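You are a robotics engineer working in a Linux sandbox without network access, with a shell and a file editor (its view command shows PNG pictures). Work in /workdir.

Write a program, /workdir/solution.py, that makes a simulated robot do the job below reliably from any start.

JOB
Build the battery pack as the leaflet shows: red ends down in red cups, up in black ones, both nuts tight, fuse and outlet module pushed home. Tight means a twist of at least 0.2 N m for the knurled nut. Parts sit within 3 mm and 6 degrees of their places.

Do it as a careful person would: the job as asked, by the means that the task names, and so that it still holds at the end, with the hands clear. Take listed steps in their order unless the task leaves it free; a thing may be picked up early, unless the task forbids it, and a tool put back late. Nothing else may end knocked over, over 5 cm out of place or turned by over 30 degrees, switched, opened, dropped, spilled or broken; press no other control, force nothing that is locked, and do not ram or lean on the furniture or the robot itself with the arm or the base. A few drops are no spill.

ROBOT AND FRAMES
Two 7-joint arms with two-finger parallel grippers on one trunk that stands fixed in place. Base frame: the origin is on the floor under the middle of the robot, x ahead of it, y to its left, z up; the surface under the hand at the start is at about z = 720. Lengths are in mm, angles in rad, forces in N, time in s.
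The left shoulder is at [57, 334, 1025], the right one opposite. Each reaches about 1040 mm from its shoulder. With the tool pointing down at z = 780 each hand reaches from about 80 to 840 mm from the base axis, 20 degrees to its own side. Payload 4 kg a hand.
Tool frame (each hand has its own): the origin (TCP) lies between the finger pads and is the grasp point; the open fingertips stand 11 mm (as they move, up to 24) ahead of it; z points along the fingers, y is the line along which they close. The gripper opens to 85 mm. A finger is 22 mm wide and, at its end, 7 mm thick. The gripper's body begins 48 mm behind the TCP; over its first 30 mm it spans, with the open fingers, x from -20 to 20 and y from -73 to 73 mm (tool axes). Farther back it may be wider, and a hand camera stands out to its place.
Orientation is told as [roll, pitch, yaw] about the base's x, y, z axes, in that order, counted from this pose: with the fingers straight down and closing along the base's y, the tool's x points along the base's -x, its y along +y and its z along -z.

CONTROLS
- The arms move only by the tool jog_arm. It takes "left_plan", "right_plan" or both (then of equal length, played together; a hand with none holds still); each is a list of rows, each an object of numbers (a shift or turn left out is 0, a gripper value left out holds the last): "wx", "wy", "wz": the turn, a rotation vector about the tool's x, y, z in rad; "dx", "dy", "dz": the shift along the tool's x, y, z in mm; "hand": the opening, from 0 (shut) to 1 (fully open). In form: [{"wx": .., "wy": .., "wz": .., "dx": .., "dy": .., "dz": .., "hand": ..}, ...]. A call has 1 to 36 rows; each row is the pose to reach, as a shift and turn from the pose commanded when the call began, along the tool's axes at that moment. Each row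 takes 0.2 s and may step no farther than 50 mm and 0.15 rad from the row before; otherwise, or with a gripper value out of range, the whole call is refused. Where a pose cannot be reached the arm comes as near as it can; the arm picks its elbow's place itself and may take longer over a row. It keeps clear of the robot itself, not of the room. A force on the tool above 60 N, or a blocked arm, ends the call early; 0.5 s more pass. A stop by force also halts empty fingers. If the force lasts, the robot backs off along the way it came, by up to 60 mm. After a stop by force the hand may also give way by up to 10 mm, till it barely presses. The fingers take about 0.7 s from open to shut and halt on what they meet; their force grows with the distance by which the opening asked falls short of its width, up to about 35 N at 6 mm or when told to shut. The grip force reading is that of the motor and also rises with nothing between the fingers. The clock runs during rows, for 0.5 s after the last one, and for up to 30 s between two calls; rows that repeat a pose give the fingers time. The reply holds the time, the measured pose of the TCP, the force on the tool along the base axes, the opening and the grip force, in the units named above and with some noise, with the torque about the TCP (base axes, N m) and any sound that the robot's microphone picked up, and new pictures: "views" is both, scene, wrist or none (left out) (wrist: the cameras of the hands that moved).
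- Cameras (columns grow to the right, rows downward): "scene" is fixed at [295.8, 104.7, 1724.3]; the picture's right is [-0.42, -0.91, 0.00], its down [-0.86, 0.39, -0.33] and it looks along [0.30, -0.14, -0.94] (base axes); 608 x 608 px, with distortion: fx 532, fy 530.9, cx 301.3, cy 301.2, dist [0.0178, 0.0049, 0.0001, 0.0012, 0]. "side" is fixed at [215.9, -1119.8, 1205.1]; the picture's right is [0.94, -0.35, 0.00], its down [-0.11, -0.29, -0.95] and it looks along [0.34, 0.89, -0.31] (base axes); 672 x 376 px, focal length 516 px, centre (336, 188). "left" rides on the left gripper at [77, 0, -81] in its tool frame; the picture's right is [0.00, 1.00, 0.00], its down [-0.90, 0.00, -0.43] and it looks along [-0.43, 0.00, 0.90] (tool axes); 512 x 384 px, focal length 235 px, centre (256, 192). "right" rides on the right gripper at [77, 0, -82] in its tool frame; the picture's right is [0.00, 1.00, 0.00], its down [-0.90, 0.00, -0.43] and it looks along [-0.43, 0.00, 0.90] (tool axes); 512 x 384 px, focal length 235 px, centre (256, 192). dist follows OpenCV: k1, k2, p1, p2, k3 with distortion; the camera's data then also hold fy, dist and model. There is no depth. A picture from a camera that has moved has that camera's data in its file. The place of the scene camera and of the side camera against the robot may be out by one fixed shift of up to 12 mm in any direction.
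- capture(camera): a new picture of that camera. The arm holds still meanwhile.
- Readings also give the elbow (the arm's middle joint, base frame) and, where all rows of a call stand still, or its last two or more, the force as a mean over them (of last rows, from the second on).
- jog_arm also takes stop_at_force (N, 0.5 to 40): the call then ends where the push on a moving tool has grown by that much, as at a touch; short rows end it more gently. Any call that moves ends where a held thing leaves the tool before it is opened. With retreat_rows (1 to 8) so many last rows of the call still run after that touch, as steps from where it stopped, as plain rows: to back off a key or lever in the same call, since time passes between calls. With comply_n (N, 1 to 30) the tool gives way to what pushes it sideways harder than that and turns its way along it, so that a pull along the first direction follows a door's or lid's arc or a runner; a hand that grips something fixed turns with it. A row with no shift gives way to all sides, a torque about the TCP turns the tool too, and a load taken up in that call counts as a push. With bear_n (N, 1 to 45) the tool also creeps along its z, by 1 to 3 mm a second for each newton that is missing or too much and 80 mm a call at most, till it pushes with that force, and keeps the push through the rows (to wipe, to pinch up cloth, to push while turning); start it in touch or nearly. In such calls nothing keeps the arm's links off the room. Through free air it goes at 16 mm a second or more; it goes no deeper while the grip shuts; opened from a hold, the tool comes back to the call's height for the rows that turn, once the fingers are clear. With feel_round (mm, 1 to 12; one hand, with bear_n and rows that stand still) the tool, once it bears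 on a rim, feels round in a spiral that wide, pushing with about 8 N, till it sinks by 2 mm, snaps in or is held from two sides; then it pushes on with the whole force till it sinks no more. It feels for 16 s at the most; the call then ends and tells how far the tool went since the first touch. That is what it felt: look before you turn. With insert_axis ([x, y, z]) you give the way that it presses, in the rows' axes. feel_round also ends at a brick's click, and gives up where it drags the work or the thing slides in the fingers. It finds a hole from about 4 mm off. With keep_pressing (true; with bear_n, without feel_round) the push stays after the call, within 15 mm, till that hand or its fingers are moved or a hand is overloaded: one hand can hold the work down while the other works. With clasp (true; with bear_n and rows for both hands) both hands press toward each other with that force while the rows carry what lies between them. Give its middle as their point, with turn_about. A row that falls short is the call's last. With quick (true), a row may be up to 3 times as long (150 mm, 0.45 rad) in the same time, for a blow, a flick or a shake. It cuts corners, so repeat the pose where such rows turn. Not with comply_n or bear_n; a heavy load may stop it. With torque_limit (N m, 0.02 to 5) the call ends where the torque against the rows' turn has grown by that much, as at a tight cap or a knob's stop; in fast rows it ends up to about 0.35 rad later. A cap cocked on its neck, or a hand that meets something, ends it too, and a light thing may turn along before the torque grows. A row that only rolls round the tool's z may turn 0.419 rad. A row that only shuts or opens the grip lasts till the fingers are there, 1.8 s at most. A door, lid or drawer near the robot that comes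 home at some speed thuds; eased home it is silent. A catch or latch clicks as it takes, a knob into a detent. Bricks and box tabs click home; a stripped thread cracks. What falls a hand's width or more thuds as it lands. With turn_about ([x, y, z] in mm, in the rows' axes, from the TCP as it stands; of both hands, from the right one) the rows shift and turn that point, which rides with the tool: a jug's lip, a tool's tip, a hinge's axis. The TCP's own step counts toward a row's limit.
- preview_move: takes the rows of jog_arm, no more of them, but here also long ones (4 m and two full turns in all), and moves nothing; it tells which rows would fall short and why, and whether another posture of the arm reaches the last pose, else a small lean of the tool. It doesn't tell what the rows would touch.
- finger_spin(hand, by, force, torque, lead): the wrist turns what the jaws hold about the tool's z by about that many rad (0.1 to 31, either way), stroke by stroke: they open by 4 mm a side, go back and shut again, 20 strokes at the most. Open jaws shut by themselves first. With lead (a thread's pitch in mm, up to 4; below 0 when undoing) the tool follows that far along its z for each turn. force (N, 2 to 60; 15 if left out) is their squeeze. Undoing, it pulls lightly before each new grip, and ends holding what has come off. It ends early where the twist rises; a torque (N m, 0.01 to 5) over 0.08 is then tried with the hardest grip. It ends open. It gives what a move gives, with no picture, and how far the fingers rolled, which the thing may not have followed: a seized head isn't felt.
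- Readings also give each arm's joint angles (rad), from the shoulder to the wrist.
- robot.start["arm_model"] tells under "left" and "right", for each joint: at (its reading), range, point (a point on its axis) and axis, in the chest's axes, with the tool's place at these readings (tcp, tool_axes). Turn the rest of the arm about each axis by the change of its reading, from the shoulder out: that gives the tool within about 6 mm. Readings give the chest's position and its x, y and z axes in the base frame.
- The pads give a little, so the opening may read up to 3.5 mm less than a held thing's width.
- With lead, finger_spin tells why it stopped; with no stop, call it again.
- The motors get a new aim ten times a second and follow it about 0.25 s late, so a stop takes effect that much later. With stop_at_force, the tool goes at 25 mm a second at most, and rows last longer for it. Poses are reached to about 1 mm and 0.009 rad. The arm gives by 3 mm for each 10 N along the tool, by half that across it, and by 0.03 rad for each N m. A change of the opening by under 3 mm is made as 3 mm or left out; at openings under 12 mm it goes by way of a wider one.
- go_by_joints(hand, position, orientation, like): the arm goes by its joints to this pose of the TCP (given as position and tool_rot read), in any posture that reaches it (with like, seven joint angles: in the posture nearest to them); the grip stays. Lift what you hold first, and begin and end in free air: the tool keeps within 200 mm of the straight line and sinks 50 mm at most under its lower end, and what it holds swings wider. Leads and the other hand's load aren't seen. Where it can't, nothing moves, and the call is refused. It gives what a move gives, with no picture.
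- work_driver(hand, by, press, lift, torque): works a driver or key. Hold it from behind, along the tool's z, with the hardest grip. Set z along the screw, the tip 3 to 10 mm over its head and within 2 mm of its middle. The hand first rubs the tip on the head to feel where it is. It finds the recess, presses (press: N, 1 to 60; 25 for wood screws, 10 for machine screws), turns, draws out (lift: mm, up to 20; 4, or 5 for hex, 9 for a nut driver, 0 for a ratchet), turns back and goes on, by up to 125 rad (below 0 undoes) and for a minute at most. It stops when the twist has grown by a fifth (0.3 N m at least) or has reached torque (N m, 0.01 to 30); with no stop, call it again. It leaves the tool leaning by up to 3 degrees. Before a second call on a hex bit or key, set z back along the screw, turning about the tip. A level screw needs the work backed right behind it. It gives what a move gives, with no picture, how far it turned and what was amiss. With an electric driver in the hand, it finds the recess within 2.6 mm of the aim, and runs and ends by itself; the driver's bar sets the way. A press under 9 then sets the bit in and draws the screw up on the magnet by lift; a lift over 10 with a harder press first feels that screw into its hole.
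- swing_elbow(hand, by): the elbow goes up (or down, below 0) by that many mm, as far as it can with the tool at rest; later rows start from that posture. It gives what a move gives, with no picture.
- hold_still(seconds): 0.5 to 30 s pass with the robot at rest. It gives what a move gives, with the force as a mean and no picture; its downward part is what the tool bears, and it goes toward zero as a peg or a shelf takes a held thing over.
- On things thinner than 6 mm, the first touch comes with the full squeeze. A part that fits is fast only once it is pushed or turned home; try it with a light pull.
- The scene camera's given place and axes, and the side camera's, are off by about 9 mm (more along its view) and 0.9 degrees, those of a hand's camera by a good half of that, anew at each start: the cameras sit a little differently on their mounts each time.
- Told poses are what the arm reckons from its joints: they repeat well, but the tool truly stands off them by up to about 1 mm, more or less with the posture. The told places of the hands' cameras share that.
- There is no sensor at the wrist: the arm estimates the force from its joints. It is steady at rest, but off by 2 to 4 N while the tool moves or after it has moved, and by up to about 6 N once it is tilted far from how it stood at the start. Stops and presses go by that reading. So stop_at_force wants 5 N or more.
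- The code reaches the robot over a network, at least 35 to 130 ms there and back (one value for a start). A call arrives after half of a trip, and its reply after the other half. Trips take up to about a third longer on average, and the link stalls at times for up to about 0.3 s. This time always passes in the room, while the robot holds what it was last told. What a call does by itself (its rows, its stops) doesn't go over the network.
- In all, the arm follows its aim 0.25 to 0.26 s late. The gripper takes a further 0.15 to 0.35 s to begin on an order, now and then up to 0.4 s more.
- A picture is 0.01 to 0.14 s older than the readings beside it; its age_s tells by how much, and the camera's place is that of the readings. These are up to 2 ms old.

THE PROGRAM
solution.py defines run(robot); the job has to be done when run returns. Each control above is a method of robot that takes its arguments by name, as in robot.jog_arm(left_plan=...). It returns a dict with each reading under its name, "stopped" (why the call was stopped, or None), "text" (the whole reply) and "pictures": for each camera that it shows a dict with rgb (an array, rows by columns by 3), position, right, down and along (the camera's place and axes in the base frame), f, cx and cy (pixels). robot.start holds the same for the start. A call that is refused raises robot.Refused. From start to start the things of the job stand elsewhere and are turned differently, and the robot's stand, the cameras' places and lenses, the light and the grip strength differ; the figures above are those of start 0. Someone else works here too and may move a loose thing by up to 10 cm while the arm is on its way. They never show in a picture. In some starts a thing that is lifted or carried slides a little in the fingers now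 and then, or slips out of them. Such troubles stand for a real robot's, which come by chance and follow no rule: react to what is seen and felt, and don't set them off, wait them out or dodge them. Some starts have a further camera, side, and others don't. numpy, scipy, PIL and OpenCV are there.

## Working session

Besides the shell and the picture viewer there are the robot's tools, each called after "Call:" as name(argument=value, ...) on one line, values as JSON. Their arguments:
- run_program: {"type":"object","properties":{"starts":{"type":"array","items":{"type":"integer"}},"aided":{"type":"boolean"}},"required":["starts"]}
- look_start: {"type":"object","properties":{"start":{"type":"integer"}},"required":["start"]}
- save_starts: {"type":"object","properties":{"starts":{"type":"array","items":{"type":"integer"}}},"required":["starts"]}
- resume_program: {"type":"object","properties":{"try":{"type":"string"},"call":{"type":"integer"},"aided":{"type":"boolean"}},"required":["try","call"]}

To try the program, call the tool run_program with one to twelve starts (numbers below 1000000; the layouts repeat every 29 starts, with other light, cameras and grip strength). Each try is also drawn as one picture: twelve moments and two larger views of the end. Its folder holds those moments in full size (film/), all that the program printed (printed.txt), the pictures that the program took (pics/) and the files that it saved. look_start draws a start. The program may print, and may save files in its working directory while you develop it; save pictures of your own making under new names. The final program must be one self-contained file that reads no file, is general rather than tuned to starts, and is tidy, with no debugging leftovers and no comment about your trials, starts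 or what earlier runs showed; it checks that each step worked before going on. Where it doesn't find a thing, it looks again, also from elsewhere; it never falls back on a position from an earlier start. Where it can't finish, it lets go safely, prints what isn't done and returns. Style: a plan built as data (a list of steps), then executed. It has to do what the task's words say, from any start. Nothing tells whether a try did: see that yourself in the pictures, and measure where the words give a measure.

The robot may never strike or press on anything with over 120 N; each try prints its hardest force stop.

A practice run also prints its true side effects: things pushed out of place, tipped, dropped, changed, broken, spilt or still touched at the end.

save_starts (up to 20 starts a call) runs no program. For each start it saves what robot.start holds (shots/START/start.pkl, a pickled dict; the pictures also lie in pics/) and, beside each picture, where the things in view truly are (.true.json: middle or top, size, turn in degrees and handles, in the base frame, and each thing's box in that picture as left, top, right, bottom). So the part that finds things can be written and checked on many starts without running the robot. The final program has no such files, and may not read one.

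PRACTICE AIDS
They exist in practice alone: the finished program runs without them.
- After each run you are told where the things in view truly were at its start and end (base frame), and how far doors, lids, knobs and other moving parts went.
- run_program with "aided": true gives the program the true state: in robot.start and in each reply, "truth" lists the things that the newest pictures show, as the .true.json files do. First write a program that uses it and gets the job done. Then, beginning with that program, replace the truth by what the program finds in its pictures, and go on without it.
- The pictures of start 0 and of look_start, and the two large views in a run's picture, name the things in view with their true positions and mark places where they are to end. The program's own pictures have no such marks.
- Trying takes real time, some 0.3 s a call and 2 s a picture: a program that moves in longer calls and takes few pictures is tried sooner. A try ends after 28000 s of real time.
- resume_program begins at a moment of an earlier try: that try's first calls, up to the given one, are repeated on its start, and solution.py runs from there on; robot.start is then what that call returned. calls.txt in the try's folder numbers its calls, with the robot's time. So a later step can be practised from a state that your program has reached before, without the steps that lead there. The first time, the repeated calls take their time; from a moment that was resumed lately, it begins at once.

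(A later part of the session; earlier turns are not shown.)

```bash
cd /workdir; cat src/50_arms.py; cat src/90_plan.py
```

```text
# ---------------------------------------------------------------------------
# The arms, and moving them.
# ---------------------------------------------------------------------------

DOWN = turn(Y, 180)
FULL_OPENING = 85.0
REACH = 729.0
ROW_SHIFT, ROW_TURN = 65.0, 13.0
# The arm does not see the room, and tilting the hand drives the elbow outward: it is raised again after each leg.
LEG_TILT, MOST_SPLAY, LEFTMOST_WRIST = 30.0, 60.0, 550.0
CRUISE = TABLE_HEIGHT + MAT_THICKNESS + CELL.high[2] + 14
HAND_BALLS = np.array([[0, 0, 5, 30], [0, 0, -50, 70], [0, 0, -120, 60], [80, 0, -120, 50], [0, 0, -210, 55], [0, 0, -300, 55]])


class Trouble(Exception):
    """A move or a check went wrong; the step may be tried again."""


def facing(heading, tilt):
    """A tool that leans from straight down toward a heading, with its camera on that side."""
    return turn(Z, heading) @ turn(Y, -tilt) @ DOWN @ turn(Z, 180)


def camera_pose(picture):
    axes = np.c_[picture["right"], picture["down"], picture["along"]]
    return pose(picture["position"], Rotation.from_matrix(axes).as_matrix())


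def signed_angle(a, b, axis):
    return np.arctan2((np.cross(a, b) * axis).sum(-1), (a * b).sum(-1))


class Arm:
    """One arm: its build, its readings, the pose that it was last told, and what it holds."""

    def __init__(self, name, start):
        self.name, self.side = name, 1 if name == "left" else -1
        self.error, self.load, self.width, self.checks = np.eye(4), None, None, 0
        self.read(start)
        self.aim = self.told
        self.told_mount = inv(self.told) @ camera_pose(start["pictures"][name])
        self.mount = Mount(self.told_mount)
        model, straight, points = start["arm_model"][name], np.eye(4), []
        for at, point, axis in zip(model["at"], model["point"], model["axis"]):
            points.append(apply(straight, point))
            straight = straight @ about(point, turn(axis, -np.degrees(at)))
        chest = pose(start["chest position"], np.transpose(start["chest axes"]))
        self.shoulder = apply(chest, np.r_[points[0][:2], points[1][2]])
        self.upper, self.fore, self.hand = np.diff([p[2] for p in points[1::2] + [apply(straight, model["tcp"])]])

    def read(self, reply):
        axes = Rotation.from_euler("xyz", reply[self.name + "_tool_rot"]).as_matrix()
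        self.told = pose(reply[self.name + "_position"], axes) @ DOWN
        self.opening, self.elbow = reply[self.name + "_opening"], np.array(reply[self.name + "_elbow"])
        self.joints = np.array(reply[self.name + "_joint angles"])

    @property
    def tool(self):
        """Where the tool truly stands, going by the last look."""
        return self.told @ self.error

    @property
    def target(self):
        """Where the tool is truly held to."""
        return self.aim @ self.error

    @property
    def splay(self):
        """How far the elbow stands outward from over the line between shoulder and wrist."""
        return self.side * unit(np.cross(Z, self.spans(self.told))) @ (self.elbow - self.shoulder)

    def spans(self, tools):
        """From the shoulder to the wrist, for some tool poses."""
        return tools[..., :3, 3] - self.hand * tools[..., :3, 2] - self.shoulder

    def posture(self, tools):
        """With the elbow up: the wrist's distance, its bend, and the turns of the joints before and after the bend."""
        span = self.spans(tools)
        distance, out = norm(span, axis=-1), unit(span)
        along = (self.upper ** 2 - self.fore ** 2 + distance[..., None] ** 2) / (2 * distance[..., None])
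        hinge = unit(np.cross(Z, out))
        forearm = unit(span - along * out - np.sqrt(np.maximum(self.upper ** 2 - along ** 2, 0)) * np.cross(out, hinge))
        pointing = tools[..., :3, 2]
        bend = unit(np.cross(forearm, pointing))
        bend *= np.where((bend * hinge).sum(-1, keepdims=True) < -0.5, -1, 1)
        return (distance, signed_angle(forearm, pointing, bend),
                signed_angle(hinge, bend, forearm), signed_angle(-bend, tools[..., :3, 1], pointing))

    def joint_angles(self, tool):
        """The joint angles for a tool pose, with the elbow up."""
        (x, y, z), (distance, bend, before, after) = self.spans(tool), self.posture(tool)
        at_shoulder, at_wrist = (np.arccos(np.clip((a * a + distance ** 2 - b * b) / (2 * a * distance), -1, 1))
                                 for a, b in ((self.upper, self.fore), (self.fore, self.upper)))
        return np.array([-self.side * np.arctan2(y, x), np.arccos(z / distance) - at_shoulder, 0,
                         at_shoulder + at_wrist, self.side * before, bend, self.side * after]).tolist()

    def strain(self, tools, reserve=0):
        """What it costs to take each tool pose: infinite where the arm cannot, or not with some mm in reserve."""
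        distance, bend, _, roll = self.posture(tools)
        distance, bend, roll = distance + reserve, np.abs(bend) + reserve / 200, np.abs(roll) + reserve / 200
        cost = 0.6 * ramp(distance, 695, REACH) ** 2 + 0.1 * roll + 1.5 * ramp(roll, 1.9, 2.7) + 2 * ramp(bend, 1.7, 2.0)
        wrist = (self.spans(tools) + self.shoulder)[..., 1]
        possible = (distance < REACH) & (distance > 320) & (roll < 2.75) & (bend < 2.0) & (wrist < LEFTMOST_WRIST)
        return np.where(possible, cost + 2.5 * ramp(-self.side * wrist, 0, 250), np.inf)

    def within_reach(self, tool):
        """The tool pose, leant about its TCP as far as the arm needs it."""
        inward = self.shoulder - tool[:3, 3]
        most = (inward @ inward + self.hand ** 2 - REACH ** 2) / (2 * norm(inward) * self.hand)
        lean = angle(-tool[:3, 2], inward) - np.degrees(np.arccos(np.clip(most, -1, 1)))
        return about(tool[:3, 3], turn(np.cross(-tool[:3, 2], inward), max(lean, 0))) @ tool

    def windings(self, goal):
        """The extra turns with which the tool can roll to a pose, the one that suits the last joint first."""
        def last_joint(extra):
            _, _, before, after = self.posture(between(self.target, goal, np.linspace(0, 1, 25), extra))
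            total = np.unwrap(before + after)
            return abs(self.side * (self.joints[4] + self.joints[6]) + total[-1] - total[0] - before[-1])

        return sorted((0, 1, -1), key=last_joint)[:2]

    def bulk(self, opening):
        """Points on the hand and its load, in the tool frame."""
        load = [apply(self.load.pose, self.load.shape.hull[::3])] if self.load else []
        return np.vstack([*hand_points(2 * round(opening / 2)), *load])

    def looking_at(self, point, distance, attitude):
        """The pose of a tool in that attitude whose camera looks at a point from that distance."""
        return self.within_reach(pose(point - apply(attitude @ self.told_mount, distance * Z)) @ attitude)

    @property
    def rest(self):
        return shift(450, self.side * 470, 980) @ facing(-self.side * 20, 0)


def stretch(A, B, most_shift, most_turn=6.0, extra=0):
    """Row poses from A to B."""
    fine = between(A, B, np.linspace(0, 1, 5), extra)
    distance, degrees = np.sum([gap(a, b) for a, b in zip(fine, fine[1:])], 0)
    count = max(1, int(np.ceil(max(distance / most_shift, degrees / most_turn))))
    return list(between(A, B, np.arange(1, count + 1) / count, extra))


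def nearest_approach(paths):
    """How near two hands come on paths of equal length."""
    a, b = (np.array([apply(tool, HAND_BALLS[:, :3]) for tool in path]) for path in paths)
    return (norm(a[:, :, None] - b[:, None], axis=-1) - HAND_BALLS[:, 3] - HAND_BALLS[:, 3:]).min()


class Body:
    """Both arms, and all calls to the robot."""

    def __init__(self, robot):
        self.robot, self.arms = robot, [Arm(name, robot.start) for name in ("left", "right")]

    @property
    def holder(self):
        return next((arm for arm in self.arms if arm.load), None)

    def other(self, arm):
        return self.arms[arm is self.arms[0]]

    def call(self, control, **arguments):
        try:
            reply = getattr(self.robot, control)(**arguments)
        except self.robot.Refused as refusal:
            raise Trouble(f"{control} was refused: {refusal}") from None
        if "left_position" in reply:
            for arm in self.arms:
                arm.read(reply)
        return reply

    def work(self, arm, control, **arguments):
        """Calls a control that moves an arm to a pose of its own choosing."""
        reply = self.call(control, hand=arm.name, **arguments)
        arm.aim = arm.told
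        return reply

    @staticmethod
    def rows(arm, path, openings=()):
        rows, before = [], np.zeros(3)
        for tool, opening in itertools.zip_longest(path, openings):
            move = untwist(inv(arm.aim) @ tool @ inv(arm.error))
            move[3:] = before = min((move[3:], move[3:] - 2 * np.pi * unit(move[3:])), key=lambda w: norm(w - before))
            rows.append(dict(zip(("dx", "dy", "dz", "wx", "wy", "wz"), move.tolist())))
            if opening is not None:
                rows[-1]["hand"] = float(np.clip(opening / FULL_OPENING, 0, 1))
        return rows

    def play(self, paths, openings=None, **options):
        """Moves the arms through row poses. With options, the caller expects a touch; else a stop is trouble."""
        free, openings = not set(options) - {"quick"}, openings or {}
        while True:
            plans = {arm: self.rows(arm, path, openings.get(arm, ())) for arm, path in paths.items()}
            turned = np.max([[norm([row["wx"], row["wy"], row["wz"]]) for row in plan] for plan in plans.values()], 0)
            tilted = np.max([[angle(arm.target[:3, 2], tool[:3, 2]) for tool in path] for arm, path in paths.items()], 0)
            count = int(min([36, len(turned), *np.flatnonzero((turned > 3.6) | (tilted > LEG_TILT)).clip(1)]))
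            reply = self.call("jog_arm", **{arm.name + "_plan": plan[:count] for arm, plan in plans.items()}, **options)
            for arm, path in paths.items():
                wanted = path[count - 1] @ inv(arm.error)
                astray = reply["stopped"] or "bear_n" in options or free and max(gap(wanted, arm.told)) > 3
                arm.aim = arm.told if astray else between(wanted, arm.told, [0.4 * free])[0]
            for arm in self.arms:
                if arm.load and arm.opening < arm.width - 5.5:
                    arm.load = None
                    raise Trouble("the part slipped out of the fingers")
            if free and reply["stopped"]:
                raise Trouble(reply["stopped"])
            for arm in paths:
                if "quick" in options and arm.splay > MOST_SPLAY:
                    self.work(arm, "swing_elbow", by=300)
            if reply["stopped"] or count == len(turned):
                return reply
            paths = {arm: path[count:] for arm, path in paths.items()}
            openings = {arm: values[count:] for arm, values in openings.items()}

    def glide(self, arm, goal, step=30.0, **options):
        """A short, straight move."""
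        return self.play({arm: stretch(arm.target, goal, step)}, **options)

    def rise(self, arm, *heights):
        self.play({arm: [arm.within_reach(shift(z=height) @ arm.target) for height in heights]})

    def grip(self, arm, opening):
        self.call("jog_arm", **{arm.name + "_plan": [{"hand": float(np.clip(opening / FULL_OPENING, 0, 1))}]})

    def look(self, arm):
        picture = self.call("capture", camera=arm.name)["pictures"][arm.name]
        return View(picture, arm.mount, arm.told, arm.opening)

    @staticmethod
    def course(arm, goal, opening, relief, extra):
        """Row poses and openings that take a hand up, over all that is in the way, and down to a pose."""
        start, last_opening = arm.target, arm.opening if opening is None else opening
        over = between(start, goal, np.linspace(0, 1, 31), extra)
        rises = relief.excess(over, arm.bulk(max(last_opening, arm.opening)), 16) + 16
        if norm(goal[:2, 3] - start[:2, 3]) > 25:
            rises = np.maximum(rises, CRUISE - (arm.bulk(last_opening) @ over[:, 2, :3].T).min(0) - over[:, 2, 3])
        level = (over[:, 2, 3] + rises)[rises > 0].max(initial=0)
        first, last = (shift(z=max(level - tool[2, 3], 0)) @ tool for tool in (start, goal))
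        up = stretch(start, first, 40) if first[2, 3] > start[2, 3] else []
        if up and gap(start, up[0])[0] > 15:
            up.insert(0, shift(z=8) @ start)
        down = stretch(last, goal, 40) if last[2, 3] > goal[2, 3] else []
        path = up + stretch(first, last, ROW_SHIFT, ROW_TURN, extra) + down
        openings = [None] * len(up) + [opening] * (len(path) - len(up))
        return [arm.within_reach(tool) for tool in path], openings

    def travel(self, goals, relief):
        """Takes hands to poses in free air; `goals` has a pose and an opening for each. An idle hand makes way."""
        goals = {arm: (goal, None if arm.load else opening) for arm, (goal, opening) in goals.items()}
        arm, other = next(iter(goals)), self.other(next(iter(goals)))
        if other not in goals:
            path = between(arm.target, goals[arm][0], np.linspace(0, 1, 9))
            if nearest_approach([path, [other.target] * 9]) < 130 and gap(other.target, other.rest)[0] > 10:
                goals[other] = other.rest, None
        for extras in itertools.product(*(each.windings(goal) for each, (goal, _) in goals.items())):
            courses = {each: self.course(each, *goals[each], relief, extra) for each, extra in zip(goals, extras)}
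            paths, openings = self.timed(courses)
            thinned = {each: path[::-1][::1 + len(path) // 37][::-1] for each, path in paths.items()}
            preview = self.call("preview_move", **{each.name + "_plan": self.rows(each, thinned[each]) for each in paths})
            if "fall short" not in preview["text"]:
                self.play(paths, openings, quick=True)
                break
        else:
            for each in reversed(goals):
                self.detour(each, *goals[each], relief)
        for each, (goal, opening) in goals.items():
            if max(gap(each.tool, each.within_reach(goal))) > 6:
                raise Trouble(f"the {each.name} hand did not get there")
            if opening is not None and abs(each.opening - opening) > 3:
                self.grip(each, opening)

    @staticmethod
    def timed(courses):
        """Paths and openings of equal length, in which one hand waits for as long as the other is in its way."""
        options = []
        for lead in either_way(max(len(path) for path, _ in courses.values()) + 1, 2) if len(courses) > 1 else [0]:
            waits = dict(zip(courses, (int(max(lead, 0)), int(max(-lead, 0)))))
            length = max(waits[arm] + len(path) for arm, (path, _) in courses.items())
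            paths = {arm: ([arm.target] * waits[arm] + path + path[-1:] * length)[:length] for arm, (path, _) in courses.items()}
            openings = {arm: ([None] * waits[arm] + values + [None] * length)[:length] for arm, (_, values) in courses.items()}
            options.append((min(nearest_approach(paths.values()), 40) - abs(lead) if len(paths) > 1 else 0, paths, openings))
        return max(options, key=lambda option: option[0])[1:]

    def detour(self, arm, goal, opening, relief):
        """Goes to a pose by the joints, well above everything, where rows cannot get there."""
        level = max(relief.excess(tool[None], arm.bulk(FULL_OPENING), 120)[0] + tool[2, 3] for tool in (arm.target, goal))
        first, last = (arm.within_reach(shift(z=np.clip(level + 70 - tool[2, 3], 0, 170)) @ tool) for tool in (arm.target, goal))
        self.play({arm: [arm.within_reach(tool) for tool in stretch(arm.target, shift(z=first[2, 3] - arm.target[2, 3]) @ arm.target, 30)]})
        self.work(arm, "go_by_joints", position=last[:3, 3].tolist(), like=arm.joint_angles(last),
                  orientation=Rotation.from_matrix((last @ DOWN)[:3, :3]).as_euler("xyz").tolist())
        if opening is not None:
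            self.grip(arm, opening)
        self.glide(arm, arm.within_reach(goal))


# ---------------------------------------------------------------------------
# The plan, in the leaflet's order. A step has its part, the thing and the pose
# in which that has its seat, the way down from first touch to seat, how it is
# put in, how it is made fast afterwards, and how far the hand may lean.
# ---------------------------------------------------------------------------

Step = namedtuple("Step", "name shape host offset entry insert secure most_lean", defaults=(Builder.slide_home, None, 90))

PLAN = [
    *(Step(f"cell {i + 1}, red end up", CELL, BASE, shift(x, y, 9.7), 12.8)
      for i, (x, y, colour) in enumerate(CUPS) if colour == "black"),
    *(Step(f"cell {i + 1}, red end down", CELL, BASE, shift(x, y, 74.7) @ UPSIDE_DOWN, 12.8)
      for i, (x, y, colour) in enumerate(CUPS) if colour == "red"),
    *(Step(f"sleeve {i + 1}", SLEEVE, BASE, shift(0, y, 9.7), ROD_TOP - 9.7) for i, y in enumerate(RODS)),
    Step("holder", HOLDER, BASE, shift(0, 0, 64.7), ROD_TOP - 64.7),
    Step("red link", RED_LINK, HOLDER, shift(0, 40.5, 10), 14),
    Step("black link", BLACK_LINK, HOLDER, shift(0, -40.5, 10), 14),
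    Step("blue link", BLUE_LINK, HOLDER, shift(0, 0, 10), 14),
    Step("board", BOARD, BASE, shift(0, 0, 84.7), ROD_TOP - 84.7),
    *(Step(f"nut {i + 1}", NUT, BASE, shift(0, y, BOARD_TOP + THREAD), ROD_TOP - BOARD_TOP - THREAD,
           Builder.set_on_thread, Builder.tighten, most_lean=7)
      for i, y in enumerate(RODS)),
    Step("fuse", FUSE, BOARD, pose(FUSE_SOCKET), 16.2, Builder.plug_in, Builder.press_home),
    Step("outlet module", OUTLET, BOARD, pose(OUTLET_SOCKET), 9.2, Builder.plug_in, Builder.press_home),
]


def run(robot):
    builder = Builder(robot)
    for index, step in enumerate(PLAN):
        if not builder.carry_out(step):
            print("Not done:", "; ".join(step.name for step in PLAN[index:]))
            break
    builder.stand_clear()
```

```bash
cd /workdir; cat dev/st.py dev/probe.py dev/build.py dev/ed.py dev/endview.py dev/t60.py; ls runs | tail -30
```

```text
from t30 import *
class R0: pass
def builder_at(run,n=None,pick=None):
    r=R0(); r.Refused=ValueError; r.start=items(f'/workdir/runs/{run}/start.pkl')[0]; b=Builder(r)
    sts=[s for s in items(f'/workdir/runs/{run}/states.pkl') if s]
    d=[s for s in sts if (s['n']==n if pick is None else pick(s))][-1 if pick is None else 0]
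    b.scene=S=scene_of(d); b.fitted={k:S.things[i] for k,i in d['fitted'].items()}; b.stale=False; b.done=set(d['done'])
    for a,e in zip(b.body.arms,d['arms']):
        a.mount.pose,a.aim,a.error,a.width,a.told,a.opening=e['mount'],e['aim'],e['error'],e['width'],e['told'],e['opening']
        if e['load']: a.load=Thing(SH[e['load'][0]],e['load'][1]); a.load.gripped=e['load'][3]
    return b
def plan_view(S,things=(),tools=(),centre=None,half=130,scale=3):
    R=Relief(S.solids()); c=np.array(centre if centre is not None else things[0].middle[:2]); xs=np.arange(-half,half,1/scale)
    P=np.dstack(np.meshgrid(c[0]-xs,c[1]-xs,indexing='ij')); h=R.heights(P,0)
    im=cv2.applyColorMap(np.uint8(np.clip((h-715)*2.2,0,255)),cv2.COLORMAP_TURBO)
    def px(p): return np.int32(((c-p[:,:2])+half)*scale)[:,::-1]
    for t in things: cv2.polylines(im,[cv2.convexHull(px(apply(t.pose,t.shape.hull)))],True,(255,255,255),1)
    for T,w in tools:
        for s in moved(T,pads(w)): cv2.polylines(im,[cv2.convexHull(px(solid_hull(s,100)))],True,(0,0,255),1)
    return im


# ===== development probe =====
import pickle, time, os, traceback, builtins, base64, zlib
np.set_printoptions(precision=2, suppress=True, linewidth=220)
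LOG = open('log.txt', 'w')
def log(*a):
    LOG.write(' '.join(map(str, a)) + '\n'); LOG.flush()
def print(*a):
    log('!!', *a); builtins.print(*a)
SH = {s.name: s for s in PARTS}
P = dict(n=0, clock=0, pic=None, k=0, b=None)
def tw(T):
    v = untwist(T); return np.r_[v[:3], np.degrees(v[3:])].round(2)
def dump_state(b):
    S = b.scene
    if not S.mat: return None
    th = lambda t: (t.shape.name, t.pose, t.askew, t.gripped, t.seat)
    return dict(n=P['n'], mat=S.mat.pose, fixtures=[tuple(f) for f in S.fixtures], things=[th(t) for t in S.things],
                pack=[S.things.index(t) for t in S.pack], fitted={k: S.things.index(t) for k, t in b.fitted.items() if t in S.things}, stale=b.stale, done=set(b.done),
                arms=[dict(mount=a.mount.pose, gain=a.mount.gain, aim=a.aim, told=a.told, error=a.error, load=th(a.load) if a.load else None, width=a.width, opening=a.opening) for a in b.body.arms])
def restore(b, d, told=False):
    S = b.scene
    def th(e):
        t = Thing(SH[e[0]], e[1]); t.askew, t.gripped, t.seat = e[2:]; return t
    S.mat = Thing(MAT, d['mat']); S.fixtures = [Solid(*f) for f in d['fixtures']]; S.things = [th(e) for e in d['things']]
    S.pack = [S.things[i] for i in d['pack']]; b.fitted = {k: S.things[i] for k, i in d['fitted'].items()}; b.stale = d['stale']; b.done = set(d['done']); P['n'] = d['n']
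    for a, e in zip(b.body.arms, d['arms']):
        a.mount.gain = e['gain']; a.mount.pose, a.aim, a.error, a.width = e['mount'], e['aim'], e['error'], e['width']; a.load = th(e['load']) if e['load'] else None
        if told: a.told, a.opening = e['told'], e['opening']
def wrap(cls, name):
    def deco(f):
        old = getattr(cls, name)
        setattr(cls, name, lambda *a, **k: f(old, *a, **k))
    return deco
def save(name, obj):
    with open(name, 'ab') as f: pickle.dump(obj, f)
@wrap(Body, 'call')
def _(old, self, control, **k):
    before = {a: a.told for a in self.arms}; P['n'] += 1
    try: r = old(self, control, **k)
    except Trouble as e: log('   #%d' % P['n'], control, 'REFUSED', e); raise
    if control == 'capture':
        P['pic'] = r['pictures'][k['camera']]; return r
    if control == 'preview_move':
        if 'fall short' in r['text']: log('   preview', r['text'][:300])
        return r
    P['clock'] = r['clock']
    opts = {x: (np.round(y, 2).tolist() if not isinstance(y, (str, bool)) else y) for x, y in k.items() if not x.endswith('_plan')}
    out = '   #%d t%.1f %s %s' % (P['n'], r['clock'], control[:11], opts or '')
    for a in self.arms:
        rows = k.get(a.name + '_plan')
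        if rows or k.get('hand') == a.name:
            err = ''
            if rows:
                w = a.aim @ twist([rows[-1].get(x, 0) for x in ('dx', 'dy', 'dz', 'wx', 'wy', 'wz')])
                err = 'r%d e%s/%.2f' % (len(rows), (a.told[:3, 3] - w[:3, 3]).round(1), gap(w, a.told)[1])
            out += ' %s %s %s F%s o%.1f' % (a.name[0].upper(), a.told[:3, 3].round(1), err, np.array(r[a.name + '_force']), a.opening)
            if k.get('quick') or control != 'jog_arm': out += ' q7 %.1f E%s' % (a.joints[6], np.round(r[a.name + '_elbow']).astype(int))
    log(out)
    extra = {x: r[x] for x in r if not x.startswith(('left', 'right', 'chest', 'stopped')) and x not in ('text', 'clock', 'pictures')}
    if extra or (r['stopped'] and 'as was asked' not in r['stopped']) or 'reach' in r['text']:
        log('      >', (r['stopped'] or '').split(';')[0][:150], extra, 'REACH' if 'reach' in r['text'] else '') if control != 'swing_elbow' or r['stopped'] else 0
    elif r['stopped']: log('      > touch')
    return r
@wrap(Body, 'look')
def _(old, self, arm):
    v = old(self, arm); v.rgb = P['pic']['rgb']; P['k'] += 1; v.k = P['k']; P['view'] = v
    pic = dict(P['pic']); pic['rgb'] = cv2.imencode('.png', v.rgb)[1]
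    save('views.pkl', dict(k=v.k, n=P['n'], arm=arm.name, pic=pic, tool=v.tool, opening=v.opening, state=dump_state(P['b'])))
    return v
def overlay(view, traces, label):
    im = cv2.resize(view.rgb, None, fx=2, fy=2, interpolation=cv2.INTER_CUBIC)
    for t in traces:
        for q in (t.laid()[1] + .5) * 2 - .5:
            x, y = int(round(q[0])), int(round(q[1]))
            if 0 < x < 1024 and 0 < y < 768: im[y, x] = (0, 255, 255) if t.carried_along else (255, 0, 255)
    cv2.putText(im, label, (5, 22), 0, 0.7, (255, 255, 0), 2)
    cv2.imwrite('g%03d.jpg' % view.k, im[..., ::-1], [1, 92])
@wrap(Scene, 'follow')
def _(old, self, view, things, *a, **k):
    p = things[0].pose; m = old(self, view, things, *a, **k)
    if P.get('quiet'): return m
    log('   v%d follow %s merit %.2f moved %s %.2f err %s' % (view.k, things[0].shape.name, m, (things[0].pose[:3, 3] - p[:3, 3]).round(2), gap(p, things[0].pose)[1], tw(view.error.pose)[:3])); return m
@wrap(Scene, 'turn_round')
def _(old, self, view, thing):
    P['quiet'] = True; r = old(self, view, thing); P['quiet'] = False
    if r: log('   TURNED ROUND', thing.shape.name)
    return r
@wrap(Scene, 'fit_load')
def _(old, self, views, load):
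    g = load.gripped; near, far = old(self, views, load); f = shift(z=fingertip(views[0].opening) - 8); off = lambda p: tw(inv(f) @ p @ inv(g) @ f)[[0, 1, 2, 4]]
    log('   v%d %s %s merit %.2f off %s' % (views[0].k, 'EXAM' if views[1:] else 'load', load.shape.name, near[0], off(near[1])), 'far %.2f %s' % (far[0], off(far[1])) if far[0] > near[0] + .03 or views[1:] else '')
    if views[1:]:
        t = Thing(load.shape, views[0].hand @ (far if far[0] > near[0] + .04 else near)[1])
        for v in views: overlay(v, [Trace(v, t, Solids(moved(views[0].hand, gripper(views[0].opening)[:11])))], '%d exam' % v.k)
    return near, far
@wrap(Builder, 'glance')
def _(old, self, arm, things, *a, **k):
    try: return old(self, arm, things, *a, **k)
    finally:
        v = P['view']; hid = moved(v.hand @ arm.load.pose, arm.load.shape.solids) if arm.load else []
        tr = [Trace(v, t, Solids(self.scene.solids(t) + hid)) for t in things] + ([Trace(v, arm.load, Solids(self.scene.solids()), True)] if arm.load else [])
        overlay(v, [t for t in tr if len(t.rows)], '%d %s' % (v.k, P.get('step', '')))
@wrap(Router, 'next_move')
def _(old, self, *a):
    t = time.process_time(); m = old(self, *a)
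    if m.kind: log(' MOVE', m.kind, m.arm.name, 'cost %.1f' % m.cost, m.tool[:3, 3].round(1), 'z', m.tool[:3, 2], 'y', m.tool[:3, 1], m.width, '%.1fs' % (time.process_time() - t))
    return m
@wrap(Builder, 'advance')
def _(old, self, step):
    if P.get('step') != step.name: log('STEP', step.name, 't%.0f' % P['clock'], 'call', P['n'])
    P['step'] = step.name; save('states.pkl', dump_state(self)); return old(self, step)
@wrap(Builder, 'take_stock')
def _(old, self):
    old(self); S = self.scene
    log('STOCK missing', [s.name for s in S.missing(PARTS, [a.load for a in self.body.arms if a.load])], ' '.join('%s%s%s' % (t.shape.name[:4], t.middle.round().astype(int), '' if t.pose[2, 2] > .99 else '/%.0f' % angle(t.pose[:3, 2], Z)) for t in S.loose))
    if P.get('hook'): P.pop('hook')(self)
@wrap(Builder, '__init__')
def _(old, self, robot):
    if RESUME:
        start0, state = pickle.loads(zlib.decompress(base64.b64decode(RESUME)))
        class R0: start = start0
        old(self, R0); self.body.robot = robot
        restore(self, state, True)
        if 'left_position' in robot.start:
            for a in self.body.arms: a.read(robot.start)
    else:
        old(self, robot)
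        st = dict(robot.start); st['pictures'] = {c: {x: y for x, y in p.items() if x != 'rgb'} for c, p in st['pictures'].items()}; P['start'] = st
    save('start.pkl', P.get('start') or start0)
    P['b'] = self
_run = run
def run(robot):
    global PLAN
    s = PRINTS.get(tuple(robot.start.get('left_position', ())) + tuple(robot.start.get('right_position', ())))
    log('start', s, os.path.exists('/workdir/src'))
    try: experiment(s, robot)
    except Exception: log(traceback.format_exc()); builtins.print(traceback.format_exc()[-900:])
    log('END t%.0f calls %d' % (P['clock'], P['n'])); builtins.print('END t%.0f calls %d' % (P['clock'], P['n']))
def only(*names):
    PLAN[:] = [st for st in PLAN if any(st.name.startswith(n) for n in names)]
def experiment(s, robot): _run(robot)
RESUME = None
_miss = Builder.miss
def miss(arm, tool):
    m = _miss(arm, tool); log('   miss %.2f' % m, tw(inv(pose(tool[:3, 3])) @ arm.tool @ inv(tool) @ pose(tool[:3, 3]))); return m
Builder.miss = staticmethod(miss)
@wrap(Builder, 'sink')
def _(old, self, arm, level, *a):
    p = arm.tool; h = old(self, arm, level, *a); log('   sink h %.1f drift %s' % (h, (arm.tool - p)[:2, 3].round(1))); return h
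@wrap(Scene, 'bears_out')
def _(old, self, view, thing, exactly):
    r = old(self, view, thing, exactly)
    if r is False or thing in self.pack:
        t = Trace(view, thing, Solids(self.solids(thing))); log('   v%d bears %s %s share %.2f' % (view.k, thing.shape.name, r, t.share), t.agreement() if len(t.rows) else '', thing.middle.round())
    return r
@wrap(Builder, 'take_hold')
def _(old, self, arm, thing, place, width):
    if arm is not None and self.body.other(arm).load: log('   offered moved', (place[:3, 3] - (self.body.other(arm).tool @ thing.pose)[:3, 3]).round(2))
    return old(self, arm, thing, place, width)
@wrap(Builder, 'gauge')
def _(old, self, arm, nut):
    h = old(self, arm, nut); log('   GAUGE %.2f' % h, 'base', tw(self.scene.pack[0].pose)); return h
import sys,glob,pickle,os,base64,zlib
src=''.join(open(f).read() for f in sorted(glob.glob('/workdir/src/*.py')))
def items(f):
    out=[]
    with open(f,'rb') as h:
        while True:
            try: out.append(pickle.load(h))
            except EOFError: return out
if __name__=='__main__':
    if len(sys.argv)>1:
        pf='/workdir/dev/prints.pkl'
        pr=pickle.load(open(pf,'rb')) if os.path.exists(pf) else {}
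        for d in glob.glob('/workdir/shots/*/start.pkl'):
            n=int(d.split('/')[-2])
            if n not in pr.values(): st=pickle.load(open(d,'rb')); pr[tuple(map(float,st['left_position']))+tuple(map(float,st['right_position']))]=n
        pickle.dump(pr,open(pf,'wb'))
        src+=open('/workdir/dev/probe.py').read()+'PRINTS = %r\n'%pr
        if sys.argv[1]!='-': src+=open('/workdir/dev/'+sys.argv[1]).read()
        if len(sys.argv)>2:
            run,n=sys.argv[2],int(sys.argv[3]); st=[s for s in items(f'/workdir/runs/{run}/states.pkl') if s and s['n']==n][-1]
            src+='RESUME = %r\n'%base64.b64encode(zlib.compress(pickle.dumps((items(f'/workdir/runs/{run}/start.pkl')[0],st))))
    open('/workdir/solution.py','w').write(src); compile(src,'solution.py','exec')
def sub(f,a,b,n=1):
    p=f if f.startswith('/') else '/workdir/src/'+f; s=open(p).read(); assert s.count(a)>=1,(f,a); assert n!=1 or s.count(a)==1,(f,a,s.count(a)); open(p,'w').write(s.replace(a,b))
def span(f,a,b,new):
    p=f if f.startswith('/') else '/workdir/src/'+f; s=open(p).read(); i=s.index(a); j=s.index(b,i) if b else len(s); open(p,'w').write(s[:i]+new+s[j:])
from t30 import *
import re
def crop(e,half=75,z=775,size=300):
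    p=dict(e['pic']); rgb=cv2.imdecode(p['rgb'],1); d=e['state']; base=d['things'][d['pack'][0]][1]; F=e['tool']@d['arms'][e['arm']=='right']['mount']
    L=apply(inv(F),apply(base,grid([-40,40],[-half,half],[z-732-30,z-732+30]))); px=L[:,:2]/L[:,2:]*235+[256,192]
    lo=np.clip(px.min(0),0,[500,370]).astype(int); hi=np.clip(px.max(0),10,[512,384]).astype(int); im=rgb[lo[1]:hi[1],lo[0]:hi[0],::-1]
    k=size/max(im.shape[:2]); im=cv2.resize(im,None,fx=k,fy=k,interpolation=cv2.INTER_CUBIC); out=np.zeros((size+2,size+2,3),np.uint8); out[:im.shape[0],:im.shape[1]]=im; return out
cols=[]
for run in sys.argv[1:]:
    E=[e for e in items('/workdir/runs/%s/views.pkl'%run) if e['state']]; log=open('/workdir/runs/%s/log.txt'%run).read()
    k=int(re.search(r'v(\d+) follow base',log[log.index('STEP sleeve 1'):])[1])
    a=crop(next(e for e in E if e['k']==k)); b=crop(E[-1],100,830); cv2.putText(a,run[4:],(3,15),0,.5,(0,255,255),1); cols.append(np.vstack([a,b]))
while len(cols)%5: cols.append(0*cols[0])
cv2.imwrite('/workdir/v/m.jpg',np.vstack([np.hstack(cols[i:i+5]) for i in range(0,len(cols),5)]),[1,90])
import re,glob,sys,numpy as np
np.set_printoptions(precision=1,suppress=True,linewidth=200)
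num=lambda s:np.array([float(x) for x in re.findall(r'-?\d+\.?\d*',s)])
for d in sorted(sum([glob.glob('/workdir/runs/'+a+'*') for a in sys.argv[1:]],[])):
    L=open(d+'/log.txt').read().split('\n'); G=[i for i,l in enumerate(L) if 'GAUGE' in l]; out=''
    for i,j in zip(G[::2],G[1::2]):
        a,b=num(L[i].split('base')[1]),num(L[j].split('base')[1]); sp=[l for l in L[i:j] if 'finger_spin' in l]
        if not sp: continue
        first=next(l for l in L[i:j] if 'jog_arm' in l); p0=num(re.search(r' [LR] \[([^]]*)\]',first)[1]); p1=num(re.search(r' [LR] \[([^]]*)\]',sp[-1])[1])
        mv=[l for l in L[:i] if 'MOVE deliver' in l][-1]; z=num(re.search(r' z \[([^]]*)\]',mv)[1])
        out+=' | %s y%4.0f lean %.0f n%d base %s hand %s'%('R' if 'right' in sp[0] else 'L',p0[1],np.degrees(np.arccos(min(1,np.sqrt(1-z[0]**2-z[1]**2)))),len(sp),(b-a)[[0,1,5]],(p1-p0)[:2])
    print(d[-2:],'baseY %.0f'%a[1] if G else '',out[:170])
019_start66
019_start67
019_start68
019_start69
019_start70
020_start71
020_start72
020_start73
020_start74
020_start75
020_start76
020_start77
020_start78
020_start79
020_start87
020_start88
020_start89
021_start77
022_start77
023_start77
024_start108
024_start117
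024_start118
024_start80
024_start81
024_start82
024_start83
024_start84
024_start85
024_start86
```

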